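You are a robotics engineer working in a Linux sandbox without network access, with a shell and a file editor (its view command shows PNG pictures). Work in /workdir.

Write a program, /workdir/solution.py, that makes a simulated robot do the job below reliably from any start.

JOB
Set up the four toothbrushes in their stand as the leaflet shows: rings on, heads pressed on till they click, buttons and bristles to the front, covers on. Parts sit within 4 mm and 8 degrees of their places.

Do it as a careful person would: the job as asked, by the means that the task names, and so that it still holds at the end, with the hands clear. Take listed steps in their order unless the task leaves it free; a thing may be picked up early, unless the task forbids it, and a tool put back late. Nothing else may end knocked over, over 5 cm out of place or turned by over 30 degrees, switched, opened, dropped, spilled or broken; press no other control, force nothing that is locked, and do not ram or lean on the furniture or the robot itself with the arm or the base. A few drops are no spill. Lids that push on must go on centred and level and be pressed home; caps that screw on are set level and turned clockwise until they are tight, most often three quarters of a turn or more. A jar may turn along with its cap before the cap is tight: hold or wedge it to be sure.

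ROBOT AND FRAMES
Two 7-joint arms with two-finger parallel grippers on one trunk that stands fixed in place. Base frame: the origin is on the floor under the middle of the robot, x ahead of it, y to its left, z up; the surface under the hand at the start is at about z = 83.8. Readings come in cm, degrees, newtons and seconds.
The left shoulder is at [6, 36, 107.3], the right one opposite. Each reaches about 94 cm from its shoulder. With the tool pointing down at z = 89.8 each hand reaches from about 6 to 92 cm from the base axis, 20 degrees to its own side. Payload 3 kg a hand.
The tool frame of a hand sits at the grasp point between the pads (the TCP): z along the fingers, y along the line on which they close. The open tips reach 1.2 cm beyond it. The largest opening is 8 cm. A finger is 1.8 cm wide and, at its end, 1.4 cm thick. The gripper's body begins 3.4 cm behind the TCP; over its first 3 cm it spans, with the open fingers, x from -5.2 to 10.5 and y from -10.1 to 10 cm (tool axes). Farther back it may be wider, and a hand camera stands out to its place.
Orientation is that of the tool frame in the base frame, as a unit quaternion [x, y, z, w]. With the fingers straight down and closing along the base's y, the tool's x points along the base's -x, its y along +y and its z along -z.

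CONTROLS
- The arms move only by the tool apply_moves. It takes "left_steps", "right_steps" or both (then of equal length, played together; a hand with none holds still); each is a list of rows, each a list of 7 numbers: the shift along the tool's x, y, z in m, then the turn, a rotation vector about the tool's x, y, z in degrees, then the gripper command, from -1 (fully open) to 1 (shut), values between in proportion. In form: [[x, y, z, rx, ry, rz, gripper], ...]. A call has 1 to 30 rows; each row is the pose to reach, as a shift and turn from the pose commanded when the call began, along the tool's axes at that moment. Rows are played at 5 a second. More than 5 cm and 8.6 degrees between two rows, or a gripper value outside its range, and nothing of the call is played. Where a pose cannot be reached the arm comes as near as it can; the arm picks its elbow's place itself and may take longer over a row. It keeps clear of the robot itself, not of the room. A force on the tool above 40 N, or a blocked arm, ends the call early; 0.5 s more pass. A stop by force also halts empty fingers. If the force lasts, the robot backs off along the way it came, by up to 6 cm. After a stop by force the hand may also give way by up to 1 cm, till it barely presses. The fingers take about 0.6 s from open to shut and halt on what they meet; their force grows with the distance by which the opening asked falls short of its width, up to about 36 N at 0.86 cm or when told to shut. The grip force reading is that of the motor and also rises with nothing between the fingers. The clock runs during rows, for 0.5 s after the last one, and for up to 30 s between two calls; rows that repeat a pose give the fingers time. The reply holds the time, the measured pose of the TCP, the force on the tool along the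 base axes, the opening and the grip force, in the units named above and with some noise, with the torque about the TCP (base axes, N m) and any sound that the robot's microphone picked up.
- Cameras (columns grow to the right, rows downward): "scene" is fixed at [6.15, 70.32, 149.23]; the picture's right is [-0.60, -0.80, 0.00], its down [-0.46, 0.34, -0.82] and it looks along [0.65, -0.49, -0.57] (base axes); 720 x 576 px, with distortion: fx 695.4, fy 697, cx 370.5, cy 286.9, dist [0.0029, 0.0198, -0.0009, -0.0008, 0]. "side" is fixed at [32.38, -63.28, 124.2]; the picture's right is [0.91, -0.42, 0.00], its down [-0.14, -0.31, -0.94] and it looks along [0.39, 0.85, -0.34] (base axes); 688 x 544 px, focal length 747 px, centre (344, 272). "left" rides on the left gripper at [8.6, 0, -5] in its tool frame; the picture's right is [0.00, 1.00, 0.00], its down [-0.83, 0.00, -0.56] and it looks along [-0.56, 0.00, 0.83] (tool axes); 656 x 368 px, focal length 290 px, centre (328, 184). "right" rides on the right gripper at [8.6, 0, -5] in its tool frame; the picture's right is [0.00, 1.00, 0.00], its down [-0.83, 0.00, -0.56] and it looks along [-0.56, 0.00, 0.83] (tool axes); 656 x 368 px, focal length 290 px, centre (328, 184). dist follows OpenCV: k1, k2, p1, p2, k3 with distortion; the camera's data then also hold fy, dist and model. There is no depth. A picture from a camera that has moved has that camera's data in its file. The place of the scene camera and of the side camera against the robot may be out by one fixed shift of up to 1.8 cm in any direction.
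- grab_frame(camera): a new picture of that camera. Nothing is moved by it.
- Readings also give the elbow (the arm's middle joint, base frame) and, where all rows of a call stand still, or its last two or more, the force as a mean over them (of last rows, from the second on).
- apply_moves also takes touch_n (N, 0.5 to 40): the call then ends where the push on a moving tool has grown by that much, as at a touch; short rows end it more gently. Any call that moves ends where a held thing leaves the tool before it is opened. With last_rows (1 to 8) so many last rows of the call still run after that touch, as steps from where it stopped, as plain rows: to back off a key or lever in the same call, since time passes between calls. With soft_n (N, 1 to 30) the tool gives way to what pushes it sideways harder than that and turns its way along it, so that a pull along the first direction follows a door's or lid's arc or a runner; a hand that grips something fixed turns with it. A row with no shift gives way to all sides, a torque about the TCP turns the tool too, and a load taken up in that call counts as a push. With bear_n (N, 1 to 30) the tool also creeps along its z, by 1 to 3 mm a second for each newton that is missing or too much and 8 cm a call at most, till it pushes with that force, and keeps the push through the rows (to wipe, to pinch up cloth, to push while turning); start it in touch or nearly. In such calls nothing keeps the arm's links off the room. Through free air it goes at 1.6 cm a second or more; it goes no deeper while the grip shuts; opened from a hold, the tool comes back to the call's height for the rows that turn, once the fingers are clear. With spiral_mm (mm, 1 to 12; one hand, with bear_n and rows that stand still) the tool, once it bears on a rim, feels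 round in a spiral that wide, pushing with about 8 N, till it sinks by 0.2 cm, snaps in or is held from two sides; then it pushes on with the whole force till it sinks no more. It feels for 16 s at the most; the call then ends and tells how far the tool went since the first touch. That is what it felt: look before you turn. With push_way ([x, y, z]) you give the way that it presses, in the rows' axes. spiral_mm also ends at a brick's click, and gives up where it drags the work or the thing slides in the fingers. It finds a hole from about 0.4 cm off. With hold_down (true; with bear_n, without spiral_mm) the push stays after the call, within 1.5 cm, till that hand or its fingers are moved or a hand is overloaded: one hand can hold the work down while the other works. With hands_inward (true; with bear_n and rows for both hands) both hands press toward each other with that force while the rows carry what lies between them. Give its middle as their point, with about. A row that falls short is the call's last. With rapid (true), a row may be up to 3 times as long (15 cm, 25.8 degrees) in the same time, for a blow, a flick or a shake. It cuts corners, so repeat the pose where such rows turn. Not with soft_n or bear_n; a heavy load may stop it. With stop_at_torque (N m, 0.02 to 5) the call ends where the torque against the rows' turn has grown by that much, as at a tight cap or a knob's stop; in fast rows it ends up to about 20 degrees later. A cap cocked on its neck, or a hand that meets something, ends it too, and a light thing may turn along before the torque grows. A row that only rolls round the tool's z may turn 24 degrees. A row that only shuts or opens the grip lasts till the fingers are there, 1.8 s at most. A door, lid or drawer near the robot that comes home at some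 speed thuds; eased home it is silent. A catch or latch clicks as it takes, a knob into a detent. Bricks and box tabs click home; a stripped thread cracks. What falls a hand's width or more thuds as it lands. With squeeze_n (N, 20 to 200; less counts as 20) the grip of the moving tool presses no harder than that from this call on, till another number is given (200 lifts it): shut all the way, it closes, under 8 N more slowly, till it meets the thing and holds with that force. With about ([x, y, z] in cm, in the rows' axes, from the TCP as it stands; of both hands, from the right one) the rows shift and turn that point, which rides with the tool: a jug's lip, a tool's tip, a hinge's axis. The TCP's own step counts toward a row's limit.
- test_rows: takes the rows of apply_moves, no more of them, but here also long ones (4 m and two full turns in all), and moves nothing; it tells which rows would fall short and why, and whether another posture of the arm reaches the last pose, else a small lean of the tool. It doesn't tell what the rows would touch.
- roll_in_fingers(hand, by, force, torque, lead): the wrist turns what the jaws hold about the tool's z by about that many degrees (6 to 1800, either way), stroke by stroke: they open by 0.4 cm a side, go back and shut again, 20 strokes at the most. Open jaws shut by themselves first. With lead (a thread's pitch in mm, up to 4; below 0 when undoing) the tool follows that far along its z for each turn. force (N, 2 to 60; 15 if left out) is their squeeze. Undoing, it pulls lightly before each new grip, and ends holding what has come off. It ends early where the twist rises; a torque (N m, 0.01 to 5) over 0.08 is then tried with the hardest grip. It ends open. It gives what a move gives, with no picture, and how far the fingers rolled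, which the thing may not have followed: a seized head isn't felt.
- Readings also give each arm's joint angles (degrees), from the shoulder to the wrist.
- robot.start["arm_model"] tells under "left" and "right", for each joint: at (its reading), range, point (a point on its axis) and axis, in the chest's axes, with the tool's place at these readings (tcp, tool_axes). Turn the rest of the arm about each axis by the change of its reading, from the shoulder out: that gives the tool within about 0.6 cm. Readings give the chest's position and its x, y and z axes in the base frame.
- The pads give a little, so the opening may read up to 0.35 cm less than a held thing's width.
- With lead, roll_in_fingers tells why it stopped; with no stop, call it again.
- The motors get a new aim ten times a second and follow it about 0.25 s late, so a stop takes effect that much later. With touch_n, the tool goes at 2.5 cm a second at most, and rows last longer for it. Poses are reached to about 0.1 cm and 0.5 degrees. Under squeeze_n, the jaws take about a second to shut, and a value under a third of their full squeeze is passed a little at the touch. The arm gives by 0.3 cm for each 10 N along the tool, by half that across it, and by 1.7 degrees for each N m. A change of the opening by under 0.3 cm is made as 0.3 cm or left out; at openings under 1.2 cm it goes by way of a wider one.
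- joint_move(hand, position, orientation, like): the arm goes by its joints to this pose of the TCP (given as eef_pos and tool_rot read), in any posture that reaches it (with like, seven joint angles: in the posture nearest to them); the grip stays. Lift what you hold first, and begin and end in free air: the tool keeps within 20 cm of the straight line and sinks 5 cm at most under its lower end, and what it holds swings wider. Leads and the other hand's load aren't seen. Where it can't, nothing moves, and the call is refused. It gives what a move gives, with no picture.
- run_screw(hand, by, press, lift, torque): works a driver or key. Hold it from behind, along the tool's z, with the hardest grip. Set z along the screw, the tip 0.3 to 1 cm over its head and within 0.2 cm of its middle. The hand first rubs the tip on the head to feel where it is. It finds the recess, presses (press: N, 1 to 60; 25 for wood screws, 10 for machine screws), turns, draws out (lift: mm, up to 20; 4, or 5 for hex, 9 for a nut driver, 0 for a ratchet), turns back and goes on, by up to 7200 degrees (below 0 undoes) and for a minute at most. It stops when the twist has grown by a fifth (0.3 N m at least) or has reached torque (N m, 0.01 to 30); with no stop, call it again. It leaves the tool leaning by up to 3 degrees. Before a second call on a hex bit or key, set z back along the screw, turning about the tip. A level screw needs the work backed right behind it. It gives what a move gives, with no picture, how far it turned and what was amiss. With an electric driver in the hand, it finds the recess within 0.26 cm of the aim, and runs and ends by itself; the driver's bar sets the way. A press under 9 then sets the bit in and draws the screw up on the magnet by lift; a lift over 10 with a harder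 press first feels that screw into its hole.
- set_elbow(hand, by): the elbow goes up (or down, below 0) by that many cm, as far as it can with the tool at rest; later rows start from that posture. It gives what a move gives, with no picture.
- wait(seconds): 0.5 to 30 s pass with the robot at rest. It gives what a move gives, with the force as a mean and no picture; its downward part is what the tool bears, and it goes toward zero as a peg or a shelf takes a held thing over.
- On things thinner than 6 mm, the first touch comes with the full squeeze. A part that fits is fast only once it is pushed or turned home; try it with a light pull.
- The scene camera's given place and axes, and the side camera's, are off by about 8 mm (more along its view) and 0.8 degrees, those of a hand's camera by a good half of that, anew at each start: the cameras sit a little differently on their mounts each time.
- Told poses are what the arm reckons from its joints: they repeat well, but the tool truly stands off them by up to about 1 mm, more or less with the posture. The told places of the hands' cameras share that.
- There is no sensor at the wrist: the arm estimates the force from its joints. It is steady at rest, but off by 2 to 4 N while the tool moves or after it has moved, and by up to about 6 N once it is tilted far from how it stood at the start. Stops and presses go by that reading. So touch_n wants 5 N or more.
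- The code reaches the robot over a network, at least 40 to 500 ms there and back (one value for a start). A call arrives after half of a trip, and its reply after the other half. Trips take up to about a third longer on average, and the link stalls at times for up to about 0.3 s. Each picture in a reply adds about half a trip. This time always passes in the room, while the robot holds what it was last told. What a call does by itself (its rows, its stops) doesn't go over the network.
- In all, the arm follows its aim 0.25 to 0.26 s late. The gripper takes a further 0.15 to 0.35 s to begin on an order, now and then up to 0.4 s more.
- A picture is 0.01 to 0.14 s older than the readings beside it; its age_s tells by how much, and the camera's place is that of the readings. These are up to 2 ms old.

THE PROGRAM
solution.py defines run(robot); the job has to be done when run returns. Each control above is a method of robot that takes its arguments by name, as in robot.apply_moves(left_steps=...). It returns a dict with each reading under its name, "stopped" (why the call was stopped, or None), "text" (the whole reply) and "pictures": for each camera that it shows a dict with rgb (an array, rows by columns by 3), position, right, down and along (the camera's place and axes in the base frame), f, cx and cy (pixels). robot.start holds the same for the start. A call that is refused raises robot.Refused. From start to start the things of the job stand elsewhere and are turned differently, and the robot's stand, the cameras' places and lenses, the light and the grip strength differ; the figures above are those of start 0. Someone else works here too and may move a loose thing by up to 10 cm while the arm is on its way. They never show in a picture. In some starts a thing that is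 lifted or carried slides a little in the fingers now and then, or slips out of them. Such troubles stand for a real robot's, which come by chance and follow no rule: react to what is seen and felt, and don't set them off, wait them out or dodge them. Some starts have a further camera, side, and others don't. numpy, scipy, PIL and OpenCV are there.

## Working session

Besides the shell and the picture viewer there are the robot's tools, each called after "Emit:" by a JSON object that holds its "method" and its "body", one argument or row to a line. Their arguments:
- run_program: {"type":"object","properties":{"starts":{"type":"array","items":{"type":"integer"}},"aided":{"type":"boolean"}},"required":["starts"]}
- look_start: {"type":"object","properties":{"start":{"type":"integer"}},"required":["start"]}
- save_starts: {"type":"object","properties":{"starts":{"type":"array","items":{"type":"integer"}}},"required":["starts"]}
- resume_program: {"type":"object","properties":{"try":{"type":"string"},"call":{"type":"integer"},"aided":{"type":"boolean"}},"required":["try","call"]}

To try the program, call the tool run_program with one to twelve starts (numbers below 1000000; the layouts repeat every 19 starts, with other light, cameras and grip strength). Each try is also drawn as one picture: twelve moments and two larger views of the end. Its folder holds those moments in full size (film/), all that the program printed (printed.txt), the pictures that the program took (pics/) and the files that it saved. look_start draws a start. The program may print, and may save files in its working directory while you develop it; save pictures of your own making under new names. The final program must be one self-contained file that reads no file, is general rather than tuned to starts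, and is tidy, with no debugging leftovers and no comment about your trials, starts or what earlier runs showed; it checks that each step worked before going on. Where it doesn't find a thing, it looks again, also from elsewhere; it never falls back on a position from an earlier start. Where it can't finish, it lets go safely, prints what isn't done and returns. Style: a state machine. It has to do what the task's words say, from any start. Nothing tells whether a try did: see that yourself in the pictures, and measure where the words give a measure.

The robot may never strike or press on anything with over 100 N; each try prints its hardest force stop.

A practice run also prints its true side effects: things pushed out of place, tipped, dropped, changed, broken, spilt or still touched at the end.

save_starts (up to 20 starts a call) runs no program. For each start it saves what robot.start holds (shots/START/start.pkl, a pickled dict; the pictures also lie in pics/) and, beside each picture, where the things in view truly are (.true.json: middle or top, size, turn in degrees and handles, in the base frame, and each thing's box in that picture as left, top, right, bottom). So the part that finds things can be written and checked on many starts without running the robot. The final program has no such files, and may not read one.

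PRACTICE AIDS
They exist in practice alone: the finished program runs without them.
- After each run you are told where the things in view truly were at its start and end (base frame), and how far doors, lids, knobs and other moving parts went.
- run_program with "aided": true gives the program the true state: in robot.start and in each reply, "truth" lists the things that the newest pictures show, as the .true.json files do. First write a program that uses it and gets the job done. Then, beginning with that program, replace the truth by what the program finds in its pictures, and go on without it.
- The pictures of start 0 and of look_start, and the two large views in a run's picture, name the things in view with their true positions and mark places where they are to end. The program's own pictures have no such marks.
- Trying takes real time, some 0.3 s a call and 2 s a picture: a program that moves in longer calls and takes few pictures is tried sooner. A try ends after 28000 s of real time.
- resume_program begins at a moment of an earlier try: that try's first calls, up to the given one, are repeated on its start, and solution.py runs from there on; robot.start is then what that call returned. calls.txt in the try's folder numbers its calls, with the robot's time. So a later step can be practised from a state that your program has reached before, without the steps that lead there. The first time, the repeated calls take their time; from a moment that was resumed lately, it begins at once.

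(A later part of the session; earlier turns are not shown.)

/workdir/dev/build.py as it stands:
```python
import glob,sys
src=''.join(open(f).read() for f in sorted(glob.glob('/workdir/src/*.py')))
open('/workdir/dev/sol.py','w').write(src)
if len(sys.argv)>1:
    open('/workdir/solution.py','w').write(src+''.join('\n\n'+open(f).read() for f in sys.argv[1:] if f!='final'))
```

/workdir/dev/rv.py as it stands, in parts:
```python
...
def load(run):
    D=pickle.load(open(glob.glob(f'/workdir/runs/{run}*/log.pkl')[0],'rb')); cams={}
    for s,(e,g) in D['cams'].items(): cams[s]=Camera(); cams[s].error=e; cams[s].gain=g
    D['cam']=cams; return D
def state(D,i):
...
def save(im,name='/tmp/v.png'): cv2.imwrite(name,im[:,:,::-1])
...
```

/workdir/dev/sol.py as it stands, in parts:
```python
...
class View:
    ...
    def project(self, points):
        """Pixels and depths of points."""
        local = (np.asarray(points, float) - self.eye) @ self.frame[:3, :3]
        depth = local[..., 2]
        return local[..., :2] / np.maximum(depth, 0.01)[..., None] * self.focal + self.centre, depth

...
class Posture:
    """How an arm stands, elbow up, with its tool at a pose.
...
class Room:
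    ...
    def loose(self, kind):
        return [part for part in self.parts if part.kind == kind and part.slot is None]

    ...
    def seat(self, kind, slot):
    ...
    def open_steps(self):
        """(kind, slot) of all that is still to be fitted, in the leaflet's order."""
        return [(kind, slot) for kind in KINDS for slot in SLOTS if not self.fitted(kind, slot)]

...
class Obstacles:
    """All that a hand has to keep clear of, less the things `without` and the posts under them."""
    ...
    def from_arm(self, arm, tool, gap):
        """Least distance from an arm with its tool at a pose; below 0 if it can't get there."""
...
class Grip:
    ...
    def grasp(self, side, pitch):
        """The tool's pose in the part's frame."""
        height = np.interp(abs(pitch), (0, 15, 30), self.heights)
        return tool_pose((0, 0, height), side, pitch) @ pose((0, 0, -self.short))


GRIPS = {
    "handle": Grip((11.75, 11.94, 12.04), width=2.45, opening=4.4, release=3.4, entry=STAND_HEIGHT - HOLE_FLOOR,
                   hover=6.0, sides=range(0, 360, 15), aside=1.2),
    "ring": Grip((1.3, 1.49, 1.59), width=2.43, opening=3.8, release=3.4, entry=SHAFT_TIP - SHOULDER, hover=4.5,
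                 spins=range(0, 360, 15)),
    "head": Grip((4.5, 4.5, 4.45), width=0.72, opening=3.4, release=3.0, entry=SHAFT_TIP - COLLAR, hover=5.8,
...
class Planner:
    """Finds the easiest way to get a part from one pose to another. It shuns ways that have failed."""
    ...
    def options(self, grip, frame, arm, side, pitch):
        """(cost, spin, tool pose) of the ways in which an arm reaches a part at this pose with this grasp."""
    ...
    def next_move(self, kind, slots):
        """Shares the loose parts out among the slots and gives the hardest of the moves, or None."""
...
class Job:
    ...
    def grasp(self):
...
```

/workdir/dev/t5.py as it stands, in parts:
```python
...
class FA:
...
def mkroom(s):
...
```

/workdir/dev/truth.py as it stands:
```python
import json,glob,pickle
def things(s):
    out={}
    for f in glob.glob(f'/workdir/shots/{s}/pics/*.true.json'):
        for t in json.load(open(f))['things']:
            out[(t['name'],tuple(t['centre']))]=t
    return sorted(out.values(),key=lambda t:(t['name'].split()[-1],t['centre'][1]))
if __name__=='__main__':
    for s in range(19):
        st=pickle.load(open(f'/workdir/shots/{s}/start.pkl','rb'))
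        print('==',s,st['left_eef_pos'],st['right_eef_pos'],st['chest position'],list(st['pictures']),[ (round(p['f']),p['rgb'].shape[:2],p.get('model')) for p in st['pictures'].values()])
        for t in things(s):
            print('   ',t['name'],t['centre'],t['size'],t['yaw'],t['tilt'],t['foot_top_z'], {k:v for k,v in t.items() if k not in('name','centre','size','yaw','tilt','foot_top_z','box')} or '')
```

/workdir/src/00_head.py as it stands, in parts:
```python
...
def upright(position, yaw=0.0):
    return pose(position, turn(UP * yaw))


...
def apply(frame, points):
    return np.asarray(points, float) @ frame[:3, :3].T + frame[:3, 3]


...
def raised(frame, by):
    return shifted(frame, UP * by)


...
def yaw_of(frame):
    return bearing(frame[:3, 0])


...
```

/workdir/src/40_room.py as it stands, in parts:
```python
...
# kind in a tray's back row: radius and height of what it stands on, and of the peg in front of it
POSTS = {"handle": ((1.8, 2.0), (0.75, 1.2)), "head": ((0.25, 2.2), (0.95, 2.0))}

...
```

```bash
cd /workdir && export OMP_NUM_THREADS=1 && cat > /tmp/d18.py <<'E'
import sys; sys.path.insert(0,'/workdir/dev')
from t5 import *
s=18
R=mkroom(s); A=[FA('left'),FA('right')]
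while R.open_steps():
    kind=R.open_steps()[0][0]; m=Planner(R,A,[]).next_move(kind,[sl for k,sl in R.open_steps() if k==kind])
    if not m: break
    p=m.part; print(kind,m.slot,m.relay,m.arm.side,m.way,round(m.cost,1),p.frame[:3,3],yaw_of(p.frame)); p.frame=m.target; p.slot=None if m.relay else m.slot
print(R.open_steps(), R.stand.frame, yaw_of(R.stand.frame))
p=R.loose('cover')[0]; print(p.frame[:3,3],yaw_of(p.frame))
P=Planner(R,A,[]); g=GRIPS['cover']; O=Obstacles(R,p); seat=R.seat(*R.open_steps()[0])
for a in A:
  for pitch in (0,10,20,25,30,35,40):
    for nm,f,gap in (('take',p.frame,g.opening),('put',seat,g.release)):
        o=P.options(g,f,a,180,pitch)
        print(a.side,pitch,nm,[(round(c,1),sp,round(min(O.from_arm(a,raised(t,r),gap) for r in (0,1.2,2.5,g.hover)),2)) for c,sp,t in o], [round(Posture(a.shoulder,raised(f@g.grasp(180+sp,pitch),g.hover)).stretch,1) for sp in g.spins])
E
python3 dev/build.py && python3 /tmp/d18.py
```

```text
handle 3 False left ('purple handle', 'left', 180, 30) 4.3 [82.5 37.5 84.6] 177.00000000000003
handle 2 False left ('pink handle', 'left', 180, 30) 3.5 [81.8 24.3 84.6] 177.00000000000003
handle 1 False left ('black handle', 'left', 180, 30) 2.8 [82.9 44.  84.6] 177.00000000000003
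handle 0 False left ('teal handle', 'left', 180, 25) 2.4 [82.2 30.9 84.6] 177.00000000000003
ring 3 False left ('orange ring', 'left', 180, 25) 4.8 [73.2 31.4 84.6] 177.00000000000003
ring 2 False left ('green ring', 'left', 180, 25) 3.4 [73.9 44.6 84.6] 177.00000000000003
ring 1 False left ('red ring', 'left', 180, 20) 2.4 [72.8 24.8 84.6] 177.00000000000003
ring 0 False left ('yellow ring', 'left', 180, 20) 1.8 [73.6 38.  84.6] 177.00000000000003
head 1 True right ('head', 'right', 170, 10) 12.9 [ 84.6 -23.9  84.6] 151.00000000000003
head 1 True right ('head', 'right', 215, 10) 15.9 [ 84.5 -10.7  84.6] -179.0
head 2 False right ('head', 'right', 190, 30) 4.5 [ 84.6 -30.6  84.6] 180.0
head 3 False right ('head', 'right', 202, 30) 5.0 [ 84.5 -17.4  84.6] -139.0
head 1 False left ('head', 'left', 170, 30) 3.7 [74.  -0.8 83.8] -150.0
head 0 False left ('head', 'left', 170, 25) 3.1 [72.4  7.2 83.8] 150.0
cover 1 True right ('cover', 'right', 180, 10) 11.6 [ 75.6 -17.4  84.6] -179.0
cover 3 False right ('cover', 'right', 180, 30) 3.9 [ 75.7 -24.   84.6] -179.0
cover 1 False left ('cover', 'left', 180, 30) 3.0 [ 75.5 -10.8  84.6] -179.0
cover 0 False left ('cover', 'left', 180, 25) 1.9 [74.   4.  83.8] -150.00000000000003
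[('cover', 2)] [[-0.99   0.139  0.    83.3  ]
 [-0.139 -0.99   0.     6.   ]
 [ 0.     0.     1.    83.8  ]
 [ 0.     0.     0.     1.   ]] -172.0
[ 74.  -29.   84.6] -96.00000000000001
left 0 take [] [np.float64(85.4), np.float64(85.4), np.float64(85.4), np.float64(85.4)]
left 0 put [] [np.float64(78.5), np.float64(78.5), np.float64(78.5), np.float64(78.5)]
left 10 take [] [np.float64(87.8), np.float64(88.5), np.float64(83.2), np.float64(82.6)]
left 10 put [] [np.float64(75.2), np.float64(80.6), np.float64(82.0), np.float64(76.5)]
left 20 take [] [np.float64(90.3), np.float64(91.6), np.float64(81.2), np.float64(80.0)]
left 20 put [] [np.float64(72.0), np.float64(82.6), np.float64(85.3), np.float64(74.6)]
left 25 take [] [np.float64(91.5), np.float64(93.2), np.float64(80.4), np.float64(78.9)]
left 25 put [(np.float64(2.5), 0, np.float64(0.86))] [np.float64(70.5), np.float64(83.5), np.float64(87.0), np.float64(73.7)]
left 30 take [] [np.float64(92.7), np.float64(94.8), np.float64(79.6), np.float64(77.8)]
left 30 put [(np.float64(1.6), 0, np.float64(0.86))] [np.float64(69.1), np.float64(84.4), np.float64(88.5), np.float64(72.8)]
left 35 take [] [np.float64(93.9), np.float64(96.3), np.float64(78.8), np.float64(76.9)]
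left 35 put [(np.float64(1.0), 0, np.float64(0.86))] [np.float64(67.8), np.float64(85.3), np.float64(90.0), np.float64(72.0)]
left 40 take [] [np.float64(95.1), np.float64(97.8), np.float64(78.2), np.float64(76.1)]
left 40 put [(np.float64(0.6), 0, np.float64(0.82))] [np.float64(66.7), np.float64(86.1), np.float64(91.5), np.float64(71.2)]
right 0 take [(np.float64(0.1), 270, np.float64(0.03)), (np.float64(0.4), 0, np.float64(-0.26)), (np.float64(0.8), 90, np.float64(0.03)), (np.float64(2.0), 180, np.float64(-0.26))] [np.float64(59.8), np.float64(59.8), np.float64(59.8), np.float64(59.8)]
right 0 put [] [np.float64(81.3), np.float64(81.3), np.float64(81.3), np.float64(81.3)]
right 10 take [(np.float64(0.1), 270, np.float64(-0.06)), (np.float64(0.4), 0, np.float64(-0.21)), (np.float64(0.8), 90, np.float64(0.07))] [np.float64(59.1), np.float64(63.6), np.float64(60.7), np.float64(56.2)]
right 10 put [] [np.float64(77.7), np.float64(80.1), np.float64(85.1), np.float64(82.6)]
right 20 take [(np.float64(0.1), 270, np.float64(-0.09)), (np.float64(0.5), 0, np.float64(-0.16)), (np.float64(1.5), 90, np.float64(0.12))] [np.float64(58.7), np.float64(67.5), np.float64(61.7), np.float64(53.1)]
right 20 put [] [np.float64(74.2), np.float64(78.8), np.float64(88.8), np.float64(83.9)]
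right 25 take [(np.float64(0.5), 0, np.float64(-0.13)), (np.float64(2.4), 90, np.float64(-0.06))] [np.float64(58.6), np.float64(69.4), np.float64(62.3), np.float64(51.7)]
right 25 put [] [np.float64(72.6), np.float64(78.2), np.float64(90.7), np.float64(84.5)]
right 30 take [(np.float64(0.5), 0, np.float64(-0.13))] [np.float64(58.6), np.float64(71.4), np.float64(62.9), np.float64(50.6)]
right 30 put [] [np.float64(71.1), np.float64(77.7), np.float64(92.4), np.float64(85.1)]
right 35 take [(np.float64(0.5), 0, np.float64(-0.22))] [np.float64(58.6), np.float64(73.2), np.float64(63.5), np.float64(49.6)]
right 35 put [(np.float64(1.9), 0, np.float64(0.86))] [np.float64(69.7), np.float64(77.1), np.float64(94.1), np.float64(85.6)]
right 40 take [(np.float64(0.6), 0, np.float64(-1.14))] [np.float64(58.6), np.float64(75.1), np.float64(64.1), np.float64(48.6)]
right 40 put [(np.float64(1.2), 0, np.float64(0.82))] [np.float64(68.4), np.float64(76.6), np.float64(95.7), np.float64(86.1)]
```

```bash
cd /workdir && ls runs | tail -40; ls shots/18 shots/18/* ; grep -n "cover" runs/*start18/dev.txt | head -30; diff <(sed -n '/^class Planner/,$p' dev/src_ctx3/40_room.py | head -80) /dev/null | head -90
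```

```text
002_start0
003_start0
005_start1
005_start12
005_start15
005_start17
005_start18
005_start2
005_start5
005_start9
006_start0
007_start0
008_start0
009_start0
010_start0
011_start0
012_start0
013_start0
014_start0
014_start1
014_start9
015_start0
015_start1
015_start9
016_start10
016_start11
016_start12
016_start18
016_start2
016_start3
016_start4
016_start5
016_start6
016_start7
016_start8
016_start9
017_start2
018_start6
019_start7
shots/18/start.pkl

shots/18:
pics
start.pkl

shots/18/pics:
000_left.json
000_left.png
000_left.true.json
000_right.json
000_right.png
000_right.true.json
000_scene.json
000_scene.png
000_scene.true.json
000_side.json
000_side.png
000_side.true.json
50:  recover
1,80d0
< class Planner:
<     """Finds the easiest way to get a part from one pose to another."""
< 
<     def __init__(self, room, arms):
<         self.room = room
<         self.arms = arms
<         self.stations = {}
< 
<     def options(self, part, frame, arm, side, pitch):
<         """(cost, spin) of the ways in which an arm reaches a part at this pose with this grasp."""
<         key = (frame.tobytes(), arm.side, side, pitch)
<         if key not in self.stations:
<             grip = GRIPS[part.kind]
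<             costs = [strain(arm, frame @ grip.grasp(side + spin, pitch), grip.hover) for spin in grip.spins]
<             self.stations[key] = sorted(option for option in zip(costs, grip.spins) if option[0] < np.inf)
<         return self.stations[key]
< 
<     def first_clear(self, options, obstacles, part, frame, arm, side, pitch, gap):
<         """The cheapest of the options with room for the hand, with the cost of little room added."""
<         grip, best = GRIPS[part.kind], (np.inf, None)
<         for cost, spin in options:
<             if cost < best[0]:
<                 tool = frame @ grip.grasp(side + spin, pitch)
<                 room = min(obstacles.from_arm(arm, raised(tool, rise), gap) for rise in (0, 1.2, 2.5, grip.hover))
<                 if room > 0.12:
<                     best = min(best, (cost + 1.5 * ramp(room, 0.8, 0.0), spin))
<         return best
< 
<     def direct(self, part, start, end, arms=None):
<         """The easiest move from the pose `start` to the pose `end` with one grasp, or None."""
<         grip, obstacles, ways = GRIPS[part.kind], Obstacles(self.room, part), []
<         for arm, side, pitch in itertools.product(arms or self.arms, grip.sides, PITCHES):
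<             taking = self.options(part, start, arm, side, pitch)
<             putting = self.options(part, end, arm, side, pitch) if taking else []
<             if putting:
<                 cost = abs(pitch) / 20 + (pitch < 0) / 2 + 3 * ramp(abs(wrap(side - 180)), 0, 60)
<                 ways.append((cost + taking[0][0] + putting[0][0], cost, arm, side, pitch, taking, putting))
<         best = None
<         for least, cost, arm, side, pitch, taking, putting in sorted(ways, key=lambda way: way[0]):
<             if best and least >= best.cost:
<                 break
<             take_cost, take_spin = self.first_clear(taking, obstacles, part, start, arm, side, pitch, grip.opening)
<             put_cost, put_spin = self.first_clear(putting, obstacles, part, end, arm, side, pitch, grip.release)
<             cost += take_cost + put_cost
<             if cost < (best.cost if best else np.inf):
<                 target = end @ upright((0, 0, 0), put_spin - take_spin)
<                 best = Move(arm, part, grip.grasp(side + take_spin, pitch), target, cost)
<         return best
< 
<     def bare_spots(self, part, near):
<         """Places on the counter with room round them, the nearest first."""
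<         bare, obstacles, spots = self.room.bare_counter, Obstacles(self.room, part), []
<         for point in bare[np.argsort(norm(bare - near))]:
<             around = [point + 2.2 * heading(angle) for angle in range(0, 360, 60)]
<             if (all(norm(point - spot) > 4 for spot in spots)
<                     and all(norm(bare - each).min() < 1.5 for each in around)
<                     and norm((obstacles.points - point)[:, :2]).min(initial=np.inf) > 4
<                     and obstacles.from_walls(point[None]) > 5):
<                 spots.append(point)
<                 yield point
< 
<     def by_relay(self, part, seat):
<         """A move that sets the part down where a second one can take it to its seat, or None."""
<         best, yaws = None, range(90, 271, 30) if part.kind != "ring" else (0,)
<         between_arms = (seat[:3, 3] + np.mean([arm.shoulder for arm in self.arms], axis=0) + [60, 0, 0]) / 2
<         for point in itertools.islice(self.bare_spots(part, between_arms), 12):
<             for yaw in yaws:
<                 spot = upright(point, yaw)
<                 first = self.direct(part, part.frame, spot)
<                 second = first and self.direct(part, spot, seat)
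<                 if second and (best is None or first.cost + second.cost + RELAY_COST < best.cost):
<                     best = first
<                     best.cost += second.cost + RELAY_COST
<             if best and best.cost < RELAY_COST + 5:
<                 break
<         return best
< 
<     def next_move(self, kind, slots):
<         """Shares the loose parts out among the slots and gives the hardest of the moves, or None."""
<         parts, moves = self.room.loose(kind), {}
```

View /workdir/shots/18/pics/000_right.png

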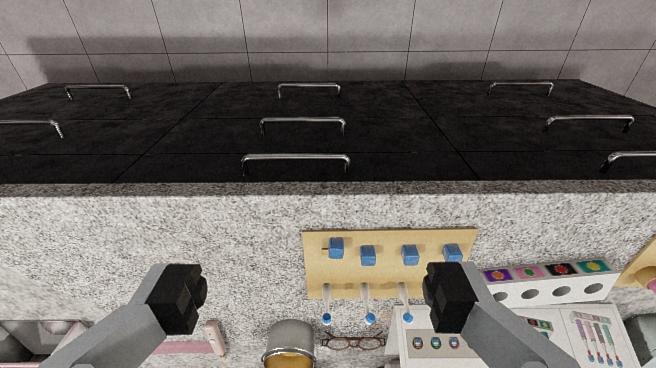

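```bash
cd /workdir && cat dev/truth.py | head -30; python3 - <<'E'
import sys; sys.path.insert(0,'/workdir/dev')
from truth import things
for s in range(19):
    print(s,[(t['centre'][:3],t['yaw']) for t in things(s) if 'cover' in t['name'] or 'head' in t['name']])
E
```

```text
import json,glob,pickle
def things(s):
    out={}
    for f in glob.glob(f'/workdir/shots/{s}/pics/*.true.json'):
        for t in json.load(open(f))['things']:
            out[(t['name'],tuple(t['centre']))]=t
    return sorted(out.values(),key=lambda t:(t['name'].split()[-1],t['centre'][1]))
if __name__=='__main__':
    for s in range(19):
        st=pickle.load(open(f'/workdir/shots/{s}/start.pkl','rb'))
        print('==',s,st['left_eef_pos'],st['right_eef_pos'],st['chest position'],list(st['pictures']),[ (round(p['f']),p['rgb'].shape[:2],p.get('model')) for p in st['pictures'].values()])
        for t in things(s):
            print('   ',t['name'],t['centre'],t['size'],t['yaw'],t['tilt'],t['foot_top_z'], {k:v for k,v in t.items() if k not in('name','centre','size','yaw','tilt','foot_top_z','box')} or '')
0 [([66.1, -18.5, 85.8], -91.0), ([65.0, -13.8, 85.8], 74.0), ([66.2, -5.3, 85.8], -91.0), ([66.3, 1.3, 85.8], -91.0), ([75.1, -12.0, 88.2], -121.0), ([75.2, -5.5, 88.2], -51.0), ([75.2, 1.2, 88.2], -91.0)]
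1 [([69.0, -31.1, 85.8], -93.0), ([67.4, -26.0, 85.8], -56.0), ([67.6, -18.7, 85.8], -159.0), ([69.9, -11.3, 85.8], -93.0), ([78.2, -24.9, 88.2], -123.0), ([78.5, -18.4, 88.2], -53.0), ([78.8, -11.7, 88.2], -93.0)]
2 [([71.7, -21.9, 85.8], -93.0), ([72.0, -15.3, 85.8], -93.0), ([72.4, -8.7, 85.8], -93.0), ([72.7, -2.1, 85.8], -93.0), ([81.0, -15.7, 88.2], -123.0), ([81.3, -9.2, 88.2], -53.0), ([81.6, -2.6, 88.2], -93.0)]
3 [([61.9, -26.8, 85.8], -92.0), ([64.5, -20.8, 85.8], -96.0), ([65.2, -14.2, 85.8], -96.0), ([66.0, -7.7, 85.8], -96.0), ([73.4, -21.8, 88.2], -126.0), ([74.1, -15.3, 88.2], -56.0), ([74.8, -8.7, 88.2], -96.0)]
4 [([69.5, -30.4, 85.8], -93.0), ([71.4, -25.8, 85.8], -103.0), ([70.2, -17.2, 85.8], -93.0), ([72.6, -10.2, 85.8], 22.0), ([78.8, -24.3, 88.2], -123.0), ([79.2, -17.8, 88.2], -53.0), ([79.5, -11.2, 88.2], -93.0)]
5 [([68.5, -9.1, 85.8], -96.0), ([69.2, -2.6, 85.8], -96.0), ([69.9, 4.0, 85.8], -96.0), ([70.6, 10.6, 85.8], -96.0), ([78.1, -3.5, 88.2], -126.0), ([78.8, 3.0, 88.2], -56.0), ([79.5, 9.6, 88.2], -96.0)]
6 [([72.1, -29.8, 85.8], -94.0), ([72.5, -23.2, 85.8], -94.0), ([73.0, -16.6, 85.8], -94.0), ([73.4, -10.0, 85.8], -94.0), ([81.4, -23.8, 88.2], -124.0), ([81.9, -17.3, 88.2], -54.0), ([82.3, -10.6, 88.2], -94.0)]
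7 [([63.1, -33.5, 85.8], -90.0), ([63.1, -26.9, 85.8], -90.0), ([61.4, -18.5, 85.8], 78.0), ([63.0, -13.7, 85.8], -90.0), ([72.0, -26.9, 88.2], -120.0), ([72.0, -20.4, 88.2], -50.0), ([72.0, -13.7, 88.2], -90.0)]
8 [([69.7, -22.9, 85.8], -86.0), ([69.2, -16.3, 85.8], -86.0), ([68.7, -9.7, 85.8], -86.0), ([68.3, -3.1, 85.8], -86.0), ([78.1, -15.6, 88.2], -116.0), ([77.7, -9.1, 88.2], -46.0), ([77.2, -2.5, 88.2], -86.0)]
9 [([71.3, -33.0, 85.8], -85.0), ([70.0, -28.5, 85.8], 101.0), ([70.1, -19.9, 85.8], -85.0), ([69.5, -13.3, 85.8], -85.0), ([79.6, -25.6, 88.2], -115.0), ([79.0, -19.1, 88.2], -45.0), ([78.3, -12.5, 88.2], -85.0)]
10 [([67.6, -24.6, 85.8], -92.0), ([67.8, -18.0, 85.8], -92.0), ([68.1, -11.4, 85.8], -92.0), ([68.3, -4.8, 85.8], -92.0), ([76.7, -18.3, 88.2], -122.0), ([77.0, -11.8, 88.2], -52.0), ([77.2, -5.1, 88.2], -92.0)]
11 [([68.0, -12.1, 85.8], -94.0), ([68.4, -5.5, 85.8], -94.0), ([68.9, 1.1, 85.8], -94.0), ([69.4, 7.7, 85.8], -94.0), ([77.4, -6.1, 88.2], -124.0), ([77.8, 0.4, 88.2], -54.0), ([78.3, 7.0, 88.2], -94.0)]
12 [([68.0, -18.2, 85.8], 133.0), ([67.8, -11.2, 85.8], -55.0), ([70.2, -3.3, 85.8], -93.0), ([70.6, 3.3, 85.8], -93.0), ([78.8, -10.3, 88.2], -123.0), ([79.2, -3.9, 88.2], -53.0), ([79.5, 2.8, 88.2], -93.0)]
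13 [([68.2, -24.6, 85.8], -95.0), ([70.6, -19.6, 85.8], 160.0), ([69.5, -11.4, 85.8], -95.0), ([71.4, -6.7, 85.8], -77.0), ([77.7, -18.8, 88.2], -125.0), ([78.4, -12.3, 88.2], -55.0), ([79.0, -5.7, 88.2], -95.0)]
14 [([74.8, -19.7, 85.8], -90.0), ([74.7, -13.1, 85.8], -90.0), ([74.7, -6.5, 85.8], -90.0), ([74.6, 0.1, 85.8], -90.0), ([83.7, -13.0, 88.2], -120.0), ([83.6, -6.5, 88.2], -50.0), ([83.5, 0.2, 88.2], -90.0)]
15 [([78.0, -34.1, 85.8], 52.0), ([75.1, -25.9, 85.8], -81.0), ([74.1, -19.4, 85.8], -81.0), ([73.1, -12.9, 85.8], -81.0), ([83.9, -24.5, 88.2], -111.0), ([82.9, -18.1, 88.2], -41.0), ([81.9, -11.5, 88.2], -81.0)]
16 [([71.6, -30.0, 85.8], -89.0), ([71.6, -23.4, 85.8], -89.0), ([71.5, -16.8, 85.8], -89.0), ([71.4, -10.2, 85.8], -89.0), ([80.5, -23.3, 88.2], -119.0), ([80.4, -16.8, 88.2], -49.0), ([80.4, -10.1, 88.2], -89.0)]
17 [([75.6, -26.5, 85.8], -86.0), ([75.1, -19.9, 85.8], -86.0), ([74.6, -13.3, 85.8], -86.0), ([74.1, -6.8, 85.8], -86.0), ([84.0, -19.2, 88.2], -116.0), ([83.5, -12.7, 88.2], -46.0), ([83.0, -6.1, 88.2], -86.0)]
18 [([74.0, -29.0, 85.8], -6.0), ([75.7, -24.0, 85.8], -89.0), ([75.6, -17.4, 85.8], -89.0), ([75.5, -10.8, 85.8], -89.0), ([84.6, -23.9, 88.2], -119.0), ([84.5, -17.4, 88.2], -49.0), ([84.5, -10.7, 88.2], -89.0)]
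```

```bash
cd /workdir && python3 - <<'E'
import cv2,numpy as np,pickle,glob
im=cv2.imread('shots/18/pics/000_right.png')[220:330,290:480]
a=cv2.resize(im,None,fx=6,fy=6,interpolation=cv2.INTER_CUBIC)
D=pickle.load(open('runs/005_start18/log.pkl','rb'))
print(type(D), len(D))
cv2.imwrite('/tmp/v.png',a)
E
ls runs/016_start18 runs/016_start18/pics | head -40
```

```text
<class 'list'> 10
runs/016_start18:
calls.txt
cp.pkl
dev.txt
film
film.png
log.pkl
pics
printed.txt
solution.py

runs/016_start18/pics:
000_left.json
000_left.png
000_right.json
000_right.png
000_scene.json
000_scene.png
000_side.json
000_side.png
004_left.json
004_left.png
006_left.json
006_left.png
009_left.json
009_left.png
011_left.json
011_left.png
014_left.json
014_left.png
016_left.json
016_left.png
020_right.json
020_right.png
023_right.json
023_right.png
025_right.json
025_right.png
028_right.json
028_right.png
```

View /tmp/v.png

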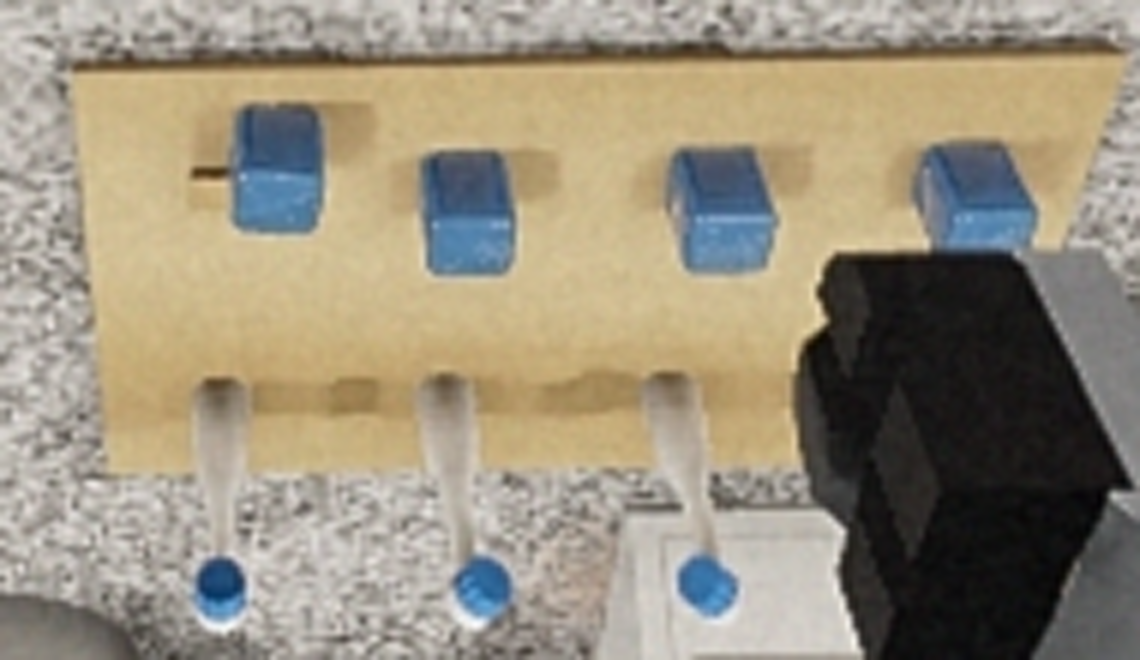

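```bash
cd /workdir && export OMP_NUM_THREADS=1 && grep -n "cover" runs/016_start3/dev.txt | grep -v play | head -30
```

```text
95:== call 217 t=495 cpu=46 cover at [ 61.85 -26.72  84.6 ] -> 3 right side -180 pitch 10 cost 2.7
96:    sight_loose #48 cover d [ 0.01  0.   -0.01] -1 err [-0.04  0.08  0.04] -0 lean 0.0/0
98:    sight_held #49 cover s 0.80/74 d [-0.01  0.1  -0.05] [-0.36  0.06  0.26] err [-0.06  0.12  0.03] 0 lean 0.2/0
101:    sight_fitted #50 cover s 1.00/91 d [ 0.07 -0.09 -0.06] 1 err [-0.06  0.05 -0.11] 0 lean 0.3/1
102:== call 232 t=525 cpu=47 cover at [ 64.41 -20.79  84.58] -> 1 left side 90 pitch 25 cost 1.8
103:    sight_loose #51 cover d [ 0.01  0.01 -0.02] 0 err [-0.07  0.02  0.02] -1 lean 0.5/0
105:    sight_held #52 cover s 1.00/91 d [ 0.03  0.04 -0.05] [-0.01  0.05 -0.44] err [ 0.    0.03 -0.04] -1 lean 0.3/0
108:    sight_fitted #53 cover s 0.84/92 d [ 0.01 -0.07 -0.07] 0 err [ 0.04 -0.   -0.12] 0 lean 0.1/0
109:== call 250 t=568 cpu=48 cover at [ 65.15 -14.22  84.6 ] -> 2 left side 90 pitch 10 cost 0.9
110:    sight_loose #54 cover d [-0.04  0.02 -0.02] 0 err [-0.1  -0.    0.04] -1 lean 0.2/0
112:    sight_held #55 cover s 0.95/66 d [ 0.11 -0.03 -0.05] [-0.03  0.43  0.33] err [ 0.04  0.07 -0.02] 0 lean 0.4/1
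115:    sight_fitted #56 cover s 0.92/84 d [ 0.    0.06 -0.07] -0 err [-0.05  0.08 -0.12] -0 lean 0.1/0
116:== call 264 t=596 cpu=48 cover at [65.87 -7.65 84.59] -> 0 left side 90 pitch 0 cost 0.7
117:    sight_loose #57 cover d [-0.06  0.04 -0.01] -1 err [-0.2   0.1   0.04] -1 lean 0.3/0
119:    sight_held #58 cover s 0.68/56 d [ 0.17  0.01 -0.01] [ 0.16  0.12 -0.16] err [-0.08  0.08 -0.03] 0 lean 0.6/1
122:    sight_fitted #59 cover s 0.88/81 d [-0.04 -0.02 -0.06] 0 err [-0.11  0.08 -0.11] 0 lean 0.1/0
```

```bash
cd /workdir && export OMP_NUM_THREADS=1 && cat > /tmp/pg.py <<'E'
import sys; sys.path.insert(0,'/workdir/dev')
from rv import *
D=load('016_start3'); ims=[]
for i in (48,51,54,57):
    R,a,v=state(D,i); im=cv2.resize(v.raw,None,fx=2,fy=2,interpolation=cv2.INTER_CUBIC)
    ims.append(im[100:600,300:1000].copy())
save(np.vstack([np.hstack(ims[:2]),np.hstack(ims[2:])]))
E
python3 /tmp/pg.py
```

```text
(no output)
```

View /tmp/v.png

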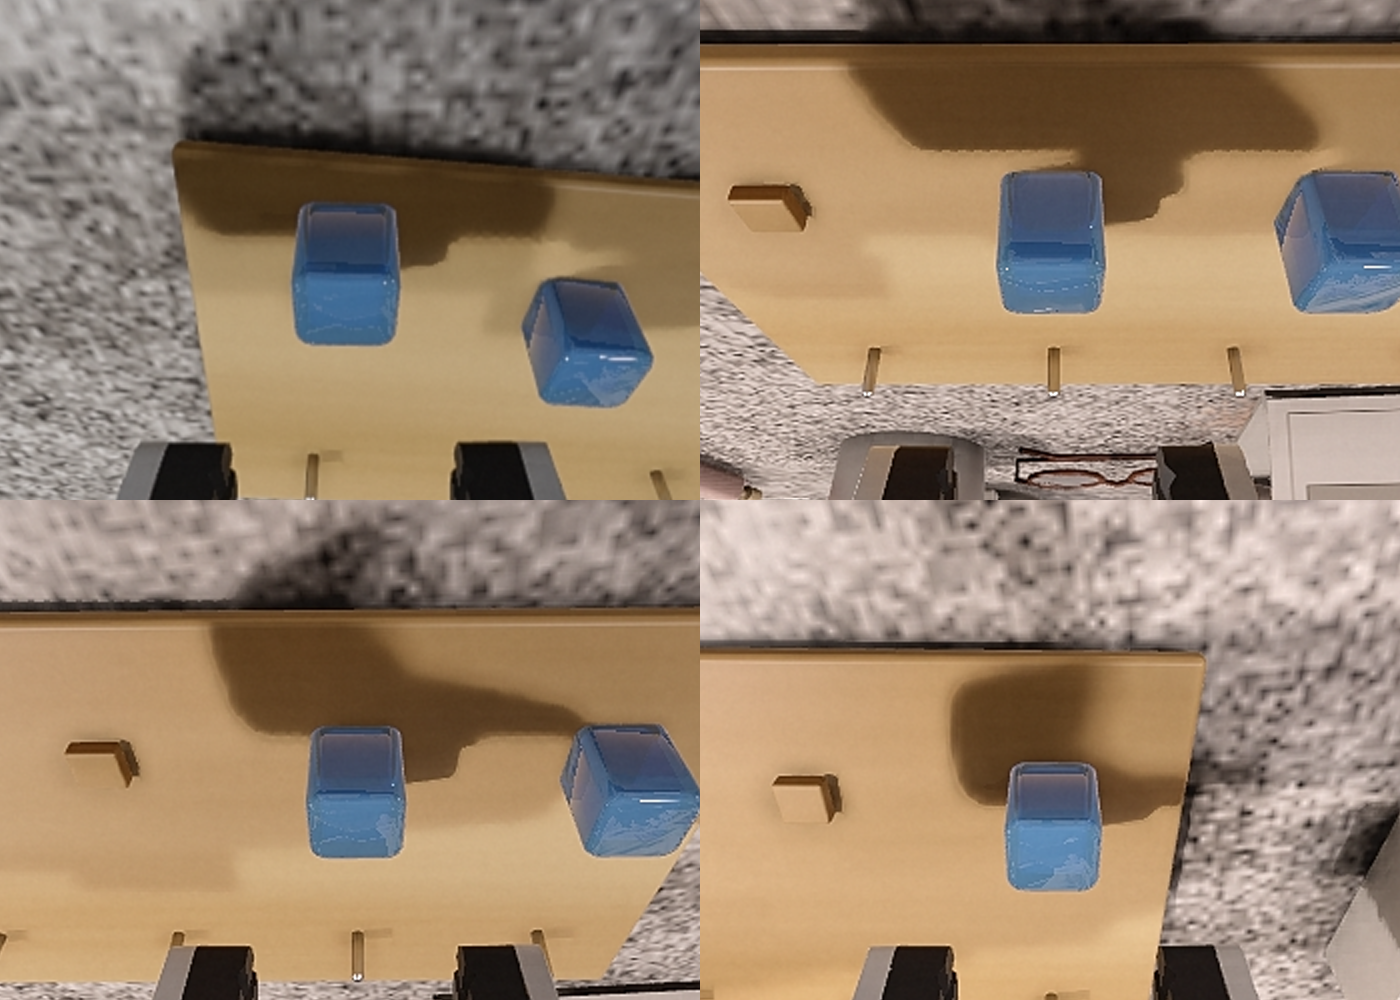

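```bash
cd /workdir && export OMP_NUM_THREADS=1 && cat > /tmp/pg.py <<'E'
import sys; sys.path.insert(0,'/workdir/dev')
from rv import *
D=load('016_start3'); ims=[]
for i,c in ((51,(63.75,-27.35)),(54,(64.45,-20.77)),(57,(65.15,-14.2))):
    R,a,v=state(D,i); S=8; im=cv2.resize(v.raw,None,fx=S,fy=S,interpolation=cv2.INTER_CUBIC)
    F=upright((*c,84.6),174)
    for h,col in ((0,(255,0,0)),(0.6,(0,255,0)),(1.0,(0,0,255))):
        p=v.project(apply(F,[[-.7,-.7,h],[-.7,.7,h],[.7,.7,h],[.7,-.7,h]]))[0]
        cv2.polylines(im,[((p+.5)*S).astype(np.int32)],True,col,1)
    m=((v.project(F[:3,3])[0]+.5)*S).astype(int)
    ims.append(im[m[1]-220:m[1]+220,m[0]-260:m[0]+180].copy())
save(np.hstack(ims))
E
python3 /tmp/pg.py
```

```text
(no output)
```

View /tmp/v.png

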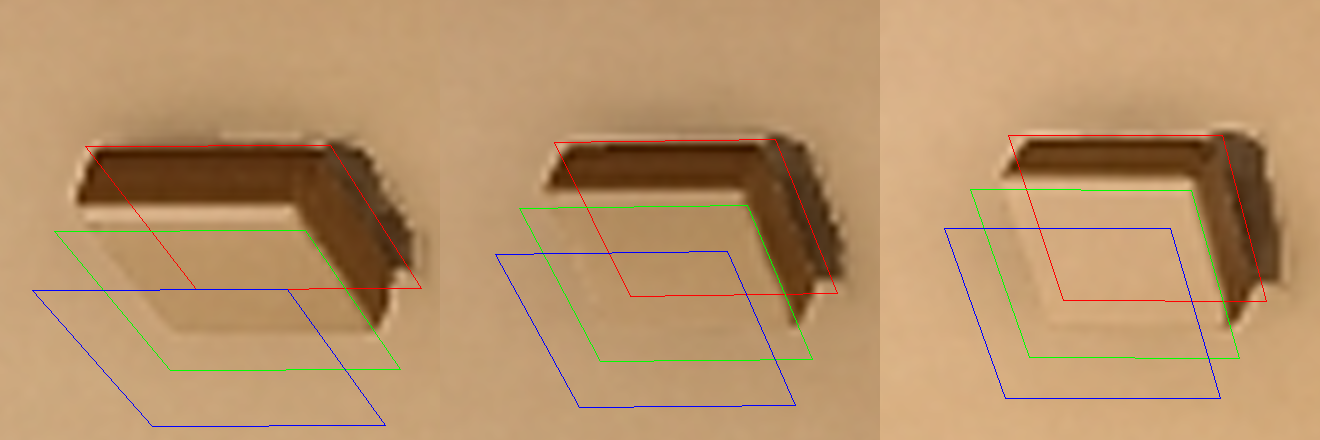

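```bash
cd /workdir && export OMP_NUM_THREADS=1 && sed -i 's/(0.95, 2.0))}/(0.95, 0.5))}/' src/40_room.py && python3 dev/build.py dev/hook.py && python3 dev/t5.py 18
```

```text
18 57 ha3l 0/30 c4 n56 z3.2/4.2/4.4 | ha2l 0/30 c4 n27 z3.7/4.4/4.4 | ha1l 0/30 c3 n60 z1.8/3.7/4.4 | ha0l 0/25 c2 n24 z3.3/3.7/4.4 | ri3l -30/25 c5 n60 | ri2l -15/25 c3 n70 | ri1l 0/20 c2 n35 | ri0l 0/20 c2 n45 | heRr -10/10 c13 n41 | heRr 35/10 c16 n35 | he2r 10/30 c4 n57 | he3r 22/30 c5 n30 | he1l -10/30 c4 n29 | he0l -10/25 c3 n27 | coRr -90/10 c12 n45 | coRr 0/10 c12 n30 | co2l 0/30 c4 n35 | co3r 90/30 c4 n36 | co1l -90/25 c2 n36 | co0l -90/25 c2 n34
```

Emit:
{"method": "run_program", "body": {
  "starts": [2,7,13,18],
  "aided": true
}}

```text
start 2: the program ran to its end; ended at 1405 s after 539 calls; force stops 0; side effects: tb head on the floor; picture: runs/020_start2/film.png
truly, at the start (base frame, cm): toothbrush stand middle [81.7, 15.9, 85.6], turned -80.0 degrees; teal toothbrush handle middle [85.4, 40.9, 92.0], turned -90.0 degrees; yellow marker ring middle [76.4, 47.6, 85.0], turned -90.0 degrees; blue brush cover middle [72.7, -2.1, 85.8], turned -93.0 degrees; black toothbrush handle middle [85.4, 54.1, 92.0], turned -90.0 degrees; red marker ring middle [74.8, 33.0, 85.0], turned -53.0 degrees; blue brush cover middle [72.4, -8.7, 85.8], turned -93.0 degrees; pink toothbrush handle middle [85.3, 34.3, 92.0], turned -90.0 degrees; green marker ring middle [76.4, 54.2, 85.0], turned -90.0 degrees; blue brush cover middle [72.0, -15.3, 85.8], turned -93.0 degrees; purple toothbrush handle middle [85.4, 47.5, 92.0], turned -90.0 degrees; orange marker ring middle [76.4, 41.0, 85.0], turned -90.0 degrees; blue brush cover middle [71.7, -21.9, 85.8],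 turned -93.0 degrees; white brush head middle [81.6, -2.6, 88.2], turned -93.0 degrees; white brush head middle [81.3, -9.2, 88.2], turned -53.0 degrees; white brush head middle [81.0, -15.7, 88.2], turned -123.0 degrees
truly, at the end (base frame, cm): toothbrush stand middle [81.7, 15.9, 85.6], turned -80.0 degrees; teal toothbrush handle middle [80.5, 23.3, 92.1], turned -80.0 degrees; yellow marker ring middle [80.5, 23.4, 97.1], turned -104.0 degrees; blue brush cover middle [81.0, 18.3, 103.8], turned -79.0 degrees; black toothbrush handle middle [81.4, 18.4, 92.1], turned -80.0 degrees; red marker ring middle [81.4, 18.4, 97.1], turned 52.0 degrees; blue brush cover middle [82.8, 8.4, 103.8], turned -82.0 degrees; pink toothbrush handle middle [82.2, 13.5, 92.1], turned -80.0 degrees; green marker ring middle [82.1, 13.5, 97.1], turned -122.0 degrees; blue brush cover middle [72.0, -15.3, 85.8], turned -93.0 degrees; purple toothbrush handle middle [83.1, 8.5, 92.1], turned -80.0 degrees; orange marker ring middle [83.1, 8.4, 97.1], turned -110.0 degrees; blue brush cover middle [71.7, -21.9, 85.8], turned -93.0 degrees; white brush head middle [80.5, 4.3, 84.6], turned -36.0 degrees; white brush head middle [50.7, -5.0, 0.7], turned 151.0 degrees; white brush head middle [81.3, 18.4, 101.1], turned -79.0 degrees
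Setback: the green ring slipped out of the fingers.
Setback: the head slipped out of the fingers.
Not found so far: head, cover
Setback: the head slipped out of the fingers.
Not found so far: head, head, cover
Setback: no head that is still needed was found within reach.
Not found so far: head, head
Setback: no head that is still needed was found within reach.
Not found so far: head, head
Not done: the head of brush 1 from the left isn't fitted.
Not done: the head of brush 3 from the left isn't fitted.
Not done: the cover of brush 1 from the left isn't fitted.
Not done: the cover of brush 3 from the left isn't fitted.

start 7: the program ran to its end; ended at 1308 s after 496 calls; force stops 0; side effects: tb purple on the floor; picture: runs/020_start7/film.png
truly, at the start (base frame, cm): toothbrush stand middle [74.7, 5.2, 85.6], turned -87.0 degrees; teal toothbrush handle middle [71.9, 30.4, 92.0], turned -85.0 degrees; yellow marker ring middle [62.3, 36.2, 85.0], turned -85.0 degrees; blue brush cover middle [63.0, -13.7, 85.8], turned -90.0 degrees; black toothbrush handle middle [70.6, 43.6, 92.0], turned -85.0 degrees; red marker ring middle [63.5, 23.0, 85.0], turned -85.0 degrees; blue brush cover middle [61.4, -18.5, 85.8], turned 78.0 degrees; pink toothbrush handle middle [72.5, 23.9, 92.0], turned -85.0 degrees; green marker ring middle [61.7, 42.7, 85.0], turned -85.0 degrees; blue brush cover middle [63.1, -26.9, 85.8], turned -90.0 degrees; purple toothbrush handle middle [71.2, 37.0, 92.0], turned -85.0 degrees; orange marker ring middle [62.9, 29.6, 85.0], turned -85.0 degrees; blue brush cover middle [63.1, -33.5, 85.8], turned -90.0 degrees; white brush head middle [72.0, -13.7, 88.2], turned -90.0 degrees; white brush head middle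 [72.0, -20.4, 88.2], turned -50.0 degrees; white brush head middle [72.0, -26.9, 88.2], turned -120.0 degrees
truly, at the end (base frame, cm): toothbrush stand middle [74.7, 5.2, 85.6], turned -87.0 degrees; teal toothbrush handle middle [74.4, 12.7, 92.1], turned -87.0 degrees; yellow marker ring middle [74.4, 12.8, 97.1], turned -118.0 degrees; blue brush cover middle [74.0, 12.7, 103.8], turned -87.0 degrees; black toothbrush handle middle [74.6, 7.7, 92.1], turned -87.0 degrees; red marker ring middle [74.7, 7.7, 97.1], turned -106.0 degrees; blue brush cover middle [74.3, 7.8, 103.8], turned 179.0 degrees; pink toothbrush handle middle [74.9, 2.8, 92.1], turned -87.0 degrees; green marker ring middle [74.9, 2.8, 97.1], turned -125.0 degrees; blue brush cover middle [63.1, -27.0, 85.8], turned -90.0 degrees; purple toothbrush handle middle [53.4, 36.3, 1.3], turned 91.0 degrees; orange marker ring middle [62.9, 29.6, 85.0], turned -85.0 degrees; blue brush cover middle [74.5, 2.8, 103.8], turned 179.0 degrees; white brush head middle [74.3, 12.7, 101.1], turned -88.0 degrees; white brush head middle [74.8, 2.8, 101.1], turned -90.0 degrees; white brush head middle [72.0, -26.9, 88.2], turned -120.0 degrees
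Not found so far: orange ring
Setback: the purple handle slipped out of the fingers.
Not found so far: purple handle, orange ring
Setback: the black handle slid in the fingers.
Not found so far: purple handle
Setback: no handle that is still needed was found within reach.
Not found so far: purple handle, orange ring
Setback: no handle that is still needed was found within reach.
Not found so far: purple handle
Not done: the handle of brush 4 from the left isn't fitted.
Not done: the ring of brush 4 from the left isn't fitted.
Not done: the head of brush 4 from the left isn't fitted.
Not done: the cover of brush 4 from the left isn't fitted.

start 13: the program ran to its end; ended at 719 s after 291 calls; force stops 0; side effects: none; picture: runs/020_start13/film.png
truly, at the start (base frame, cm): toothbrush stand middle [73.2, 12.2, 85.6], turned -108.0 degrees; teal toothbrush handle middle [75.9, 40.0, 92.0], turned -87.0 degrees; yellow marker ring middle [66.7, 46.1, 85.0], turned -87.0 degrees; blue brush cover middle [71.4, -6.7, 85.8], turned -77.0 degrees; black toothbrush handle middle [75.3, 53.1, 92.0], turned -87.0 degrees; red marker ring middle [67.3, 32.9, 85.0], turned -87.0 degrees; blue brush cover middle [69.5, -11.4, 85.8], turned -95.0 degrees; pink toothbrush handle middle [76.2, 33.4, 92.0], turned -87.0 degrees; green marker ring middle [66.3, 52.7, 85.0], turned -87.0 degrees; blue brush cover middle [70.6, -19.6, 85.8], turned 160.0 degrees; purple toothbrush handle middle [75.6, 46.5, 92.0], turned -87.0 degrees; orange marker ring middle [67.0, 39.5, 85.0], turned -87.0 degrees; blue brush cover middle [68.2, -24.6, 85.8], turned -95.0 degrees; white brush head middle [79.0, -5.7, 88.2], turned -95.0 degrees; white brush head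 middle [78.4, -12.3, 88.2], turned -55.0 degrees; white brush head middle [77.7, -18.8, 88.2], turned -125.0 degrees
truly, at the end (base frame, cm): toothbrush stand middle [73.2, 12.2, 85.6], turned -108.0 degrees; teal toothbrush handle middle [75.5, 19.3, 92.1], turned -107.0 degrees; yellow marker ring middle [75.4, 19.3, 97.1], turned -123.0 degrees; blue brush cover middle [72.1, 9.9, 103.8], turned -105.0 degrees; black toothbrush handle middle [74.0, 14.6, 92.1], turned -107.0 degrees; red marker ring middle [73.9, 14.7, 97.1], turned -99.0 degrees; blue brush cover middle [75.2, 19.4, 103.8], turned -105.0 degrees; pink toothbrush handle middle [72.5, 9.9, 92.1], turned -106.0 degrees; green marker ring middle [72.4, 9.9, 97.1], turned -121.0 degrees; blue brush cover middle [73.7, 14.8, 103.8], turned 164.0 degrees; purple toothbrush handle middle [71.0, 5.1, 92.1], turned -107.0 degrees; orange marker ring middle [71.0, 5.1, 97.1], turned -129.0 degrees; blue brush cover middle [70.6, 5.1, 103.8], turned -106.0 degrees; white brush head middle [75.4, 19.4, 101.1], turned -103.0 degrees; white brush head middle [70.9, 5.1, 101.1], turned -109.0 degrees; white brush head middle [73.9, 14.7, 101.1], turned -107.0 degrees
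All four brushes are set up.

start 18: the program ran to its end; ended at 1291 s after 504 calls; force stops 0; side effects: none; picture: runs/020_start18/film.png
truly, at the start (base frame, cm): toothbrush stand middle [83.3, 6.0, 85.6], turned -82.0 degrees; teal toothbrush handle middle [82.2, 30.9, 92.0], turned -93.0 degrees; yellow marker ring middle [73.6, 38.0, 85.0], turned -93.0 degrees; blue brush cover middle [75.5, -10.8, 85.8], turned -89.0 degrees; black toothbrush handle middle [82.9, 44.0, 92.0], turned -93.0 degrees; red marker ring middle [72.8, 24.8, 85.0], turned -93.0 degrees; blue brush cover middle [75.6, -17.4, 85.8], turned -89.0 degrees; pink toothbrush handle middle [81.8, 24.3, 92.0], turned -93.0 degrees; green marker ring middle [73.9, 44.6, 85.0], turned -93.0 degrees; blue brush cover middle [75.7, -24.0, 85.8], turned -89.0 degrees; purple toothbrush handle middle [82.5, 37.5, 92.0], turned -93.0 degrees; orange marker ring middle [73.2, 31.4, 85.0], turned -93.0 degrees; blue brush cover middle [74.0, -29.0, 85.8], turned -6.0 degrees; white brush head middle [84.5, -10.7, 88.2], turned -89.0 degrees; white brush head middle [84.5, -17.4, 88.2], turned -49.0 degrees; white brush head middle [84.6, -23.9, 88.2], turned -119.0 degrees
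truly, at the end (base frame, cm): toothbrush stand middle [83.3, 6.0, 85.6], turned -82.0 degrees; teal toothbrush handle middle [82.3, 13.4, 92.1], turned -84.0 degrees; yellow marker ring middle [82.3, 13.4, 97.1], turned -108.0 degrees; blue brush cover middle [83.4, 3.5, 103.8], turned -86.0 degrees; black toothbrush handle middle [83.0, 8.4, 92.1], turned -80.0 degrees; red marker ring middle [82.9, 8.4, 97.1], turned -108.0 degrees; blue brush cover middle [82.7, 8.3, 103.8], turned -90.0 degrees; pink toothbrush handle middle [83.6, 3.6, 92.1], turned -82.0 degrees; green marker ring middle [83.7, 3.6, 97.1], turned -149.0 degrees; blue brush cover middle [84.0, -1.6, 103.8], turned -176.0 degrees; purple toothbrush handle middle [84.4, -1.5, 92.1], turned -84.0 degrees; orange marker ring middle [84.4, -1.6, 97.1], turned -85.0 degrees; blue brush cover middle [81.9, 13.3, 103.8], turned 103.0 degrees; white brush head middle [83.5, 3.6, 101.1], turned -85.0 degrees; white brush head middle [82.2, 13.4, 101.1], turned -77.0 degrees; white brush head middle [84.3, -1.5, 101.1], turned -84.0 degrees
Setback: the stand is no longer where it was.
Setback: the head is no longer where it was.
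Setback: the head didn't go onto its shaft.
Setback: the cover is no longer where it was.
Not done: the head of brush 2 from the left doesn't face the front.
```

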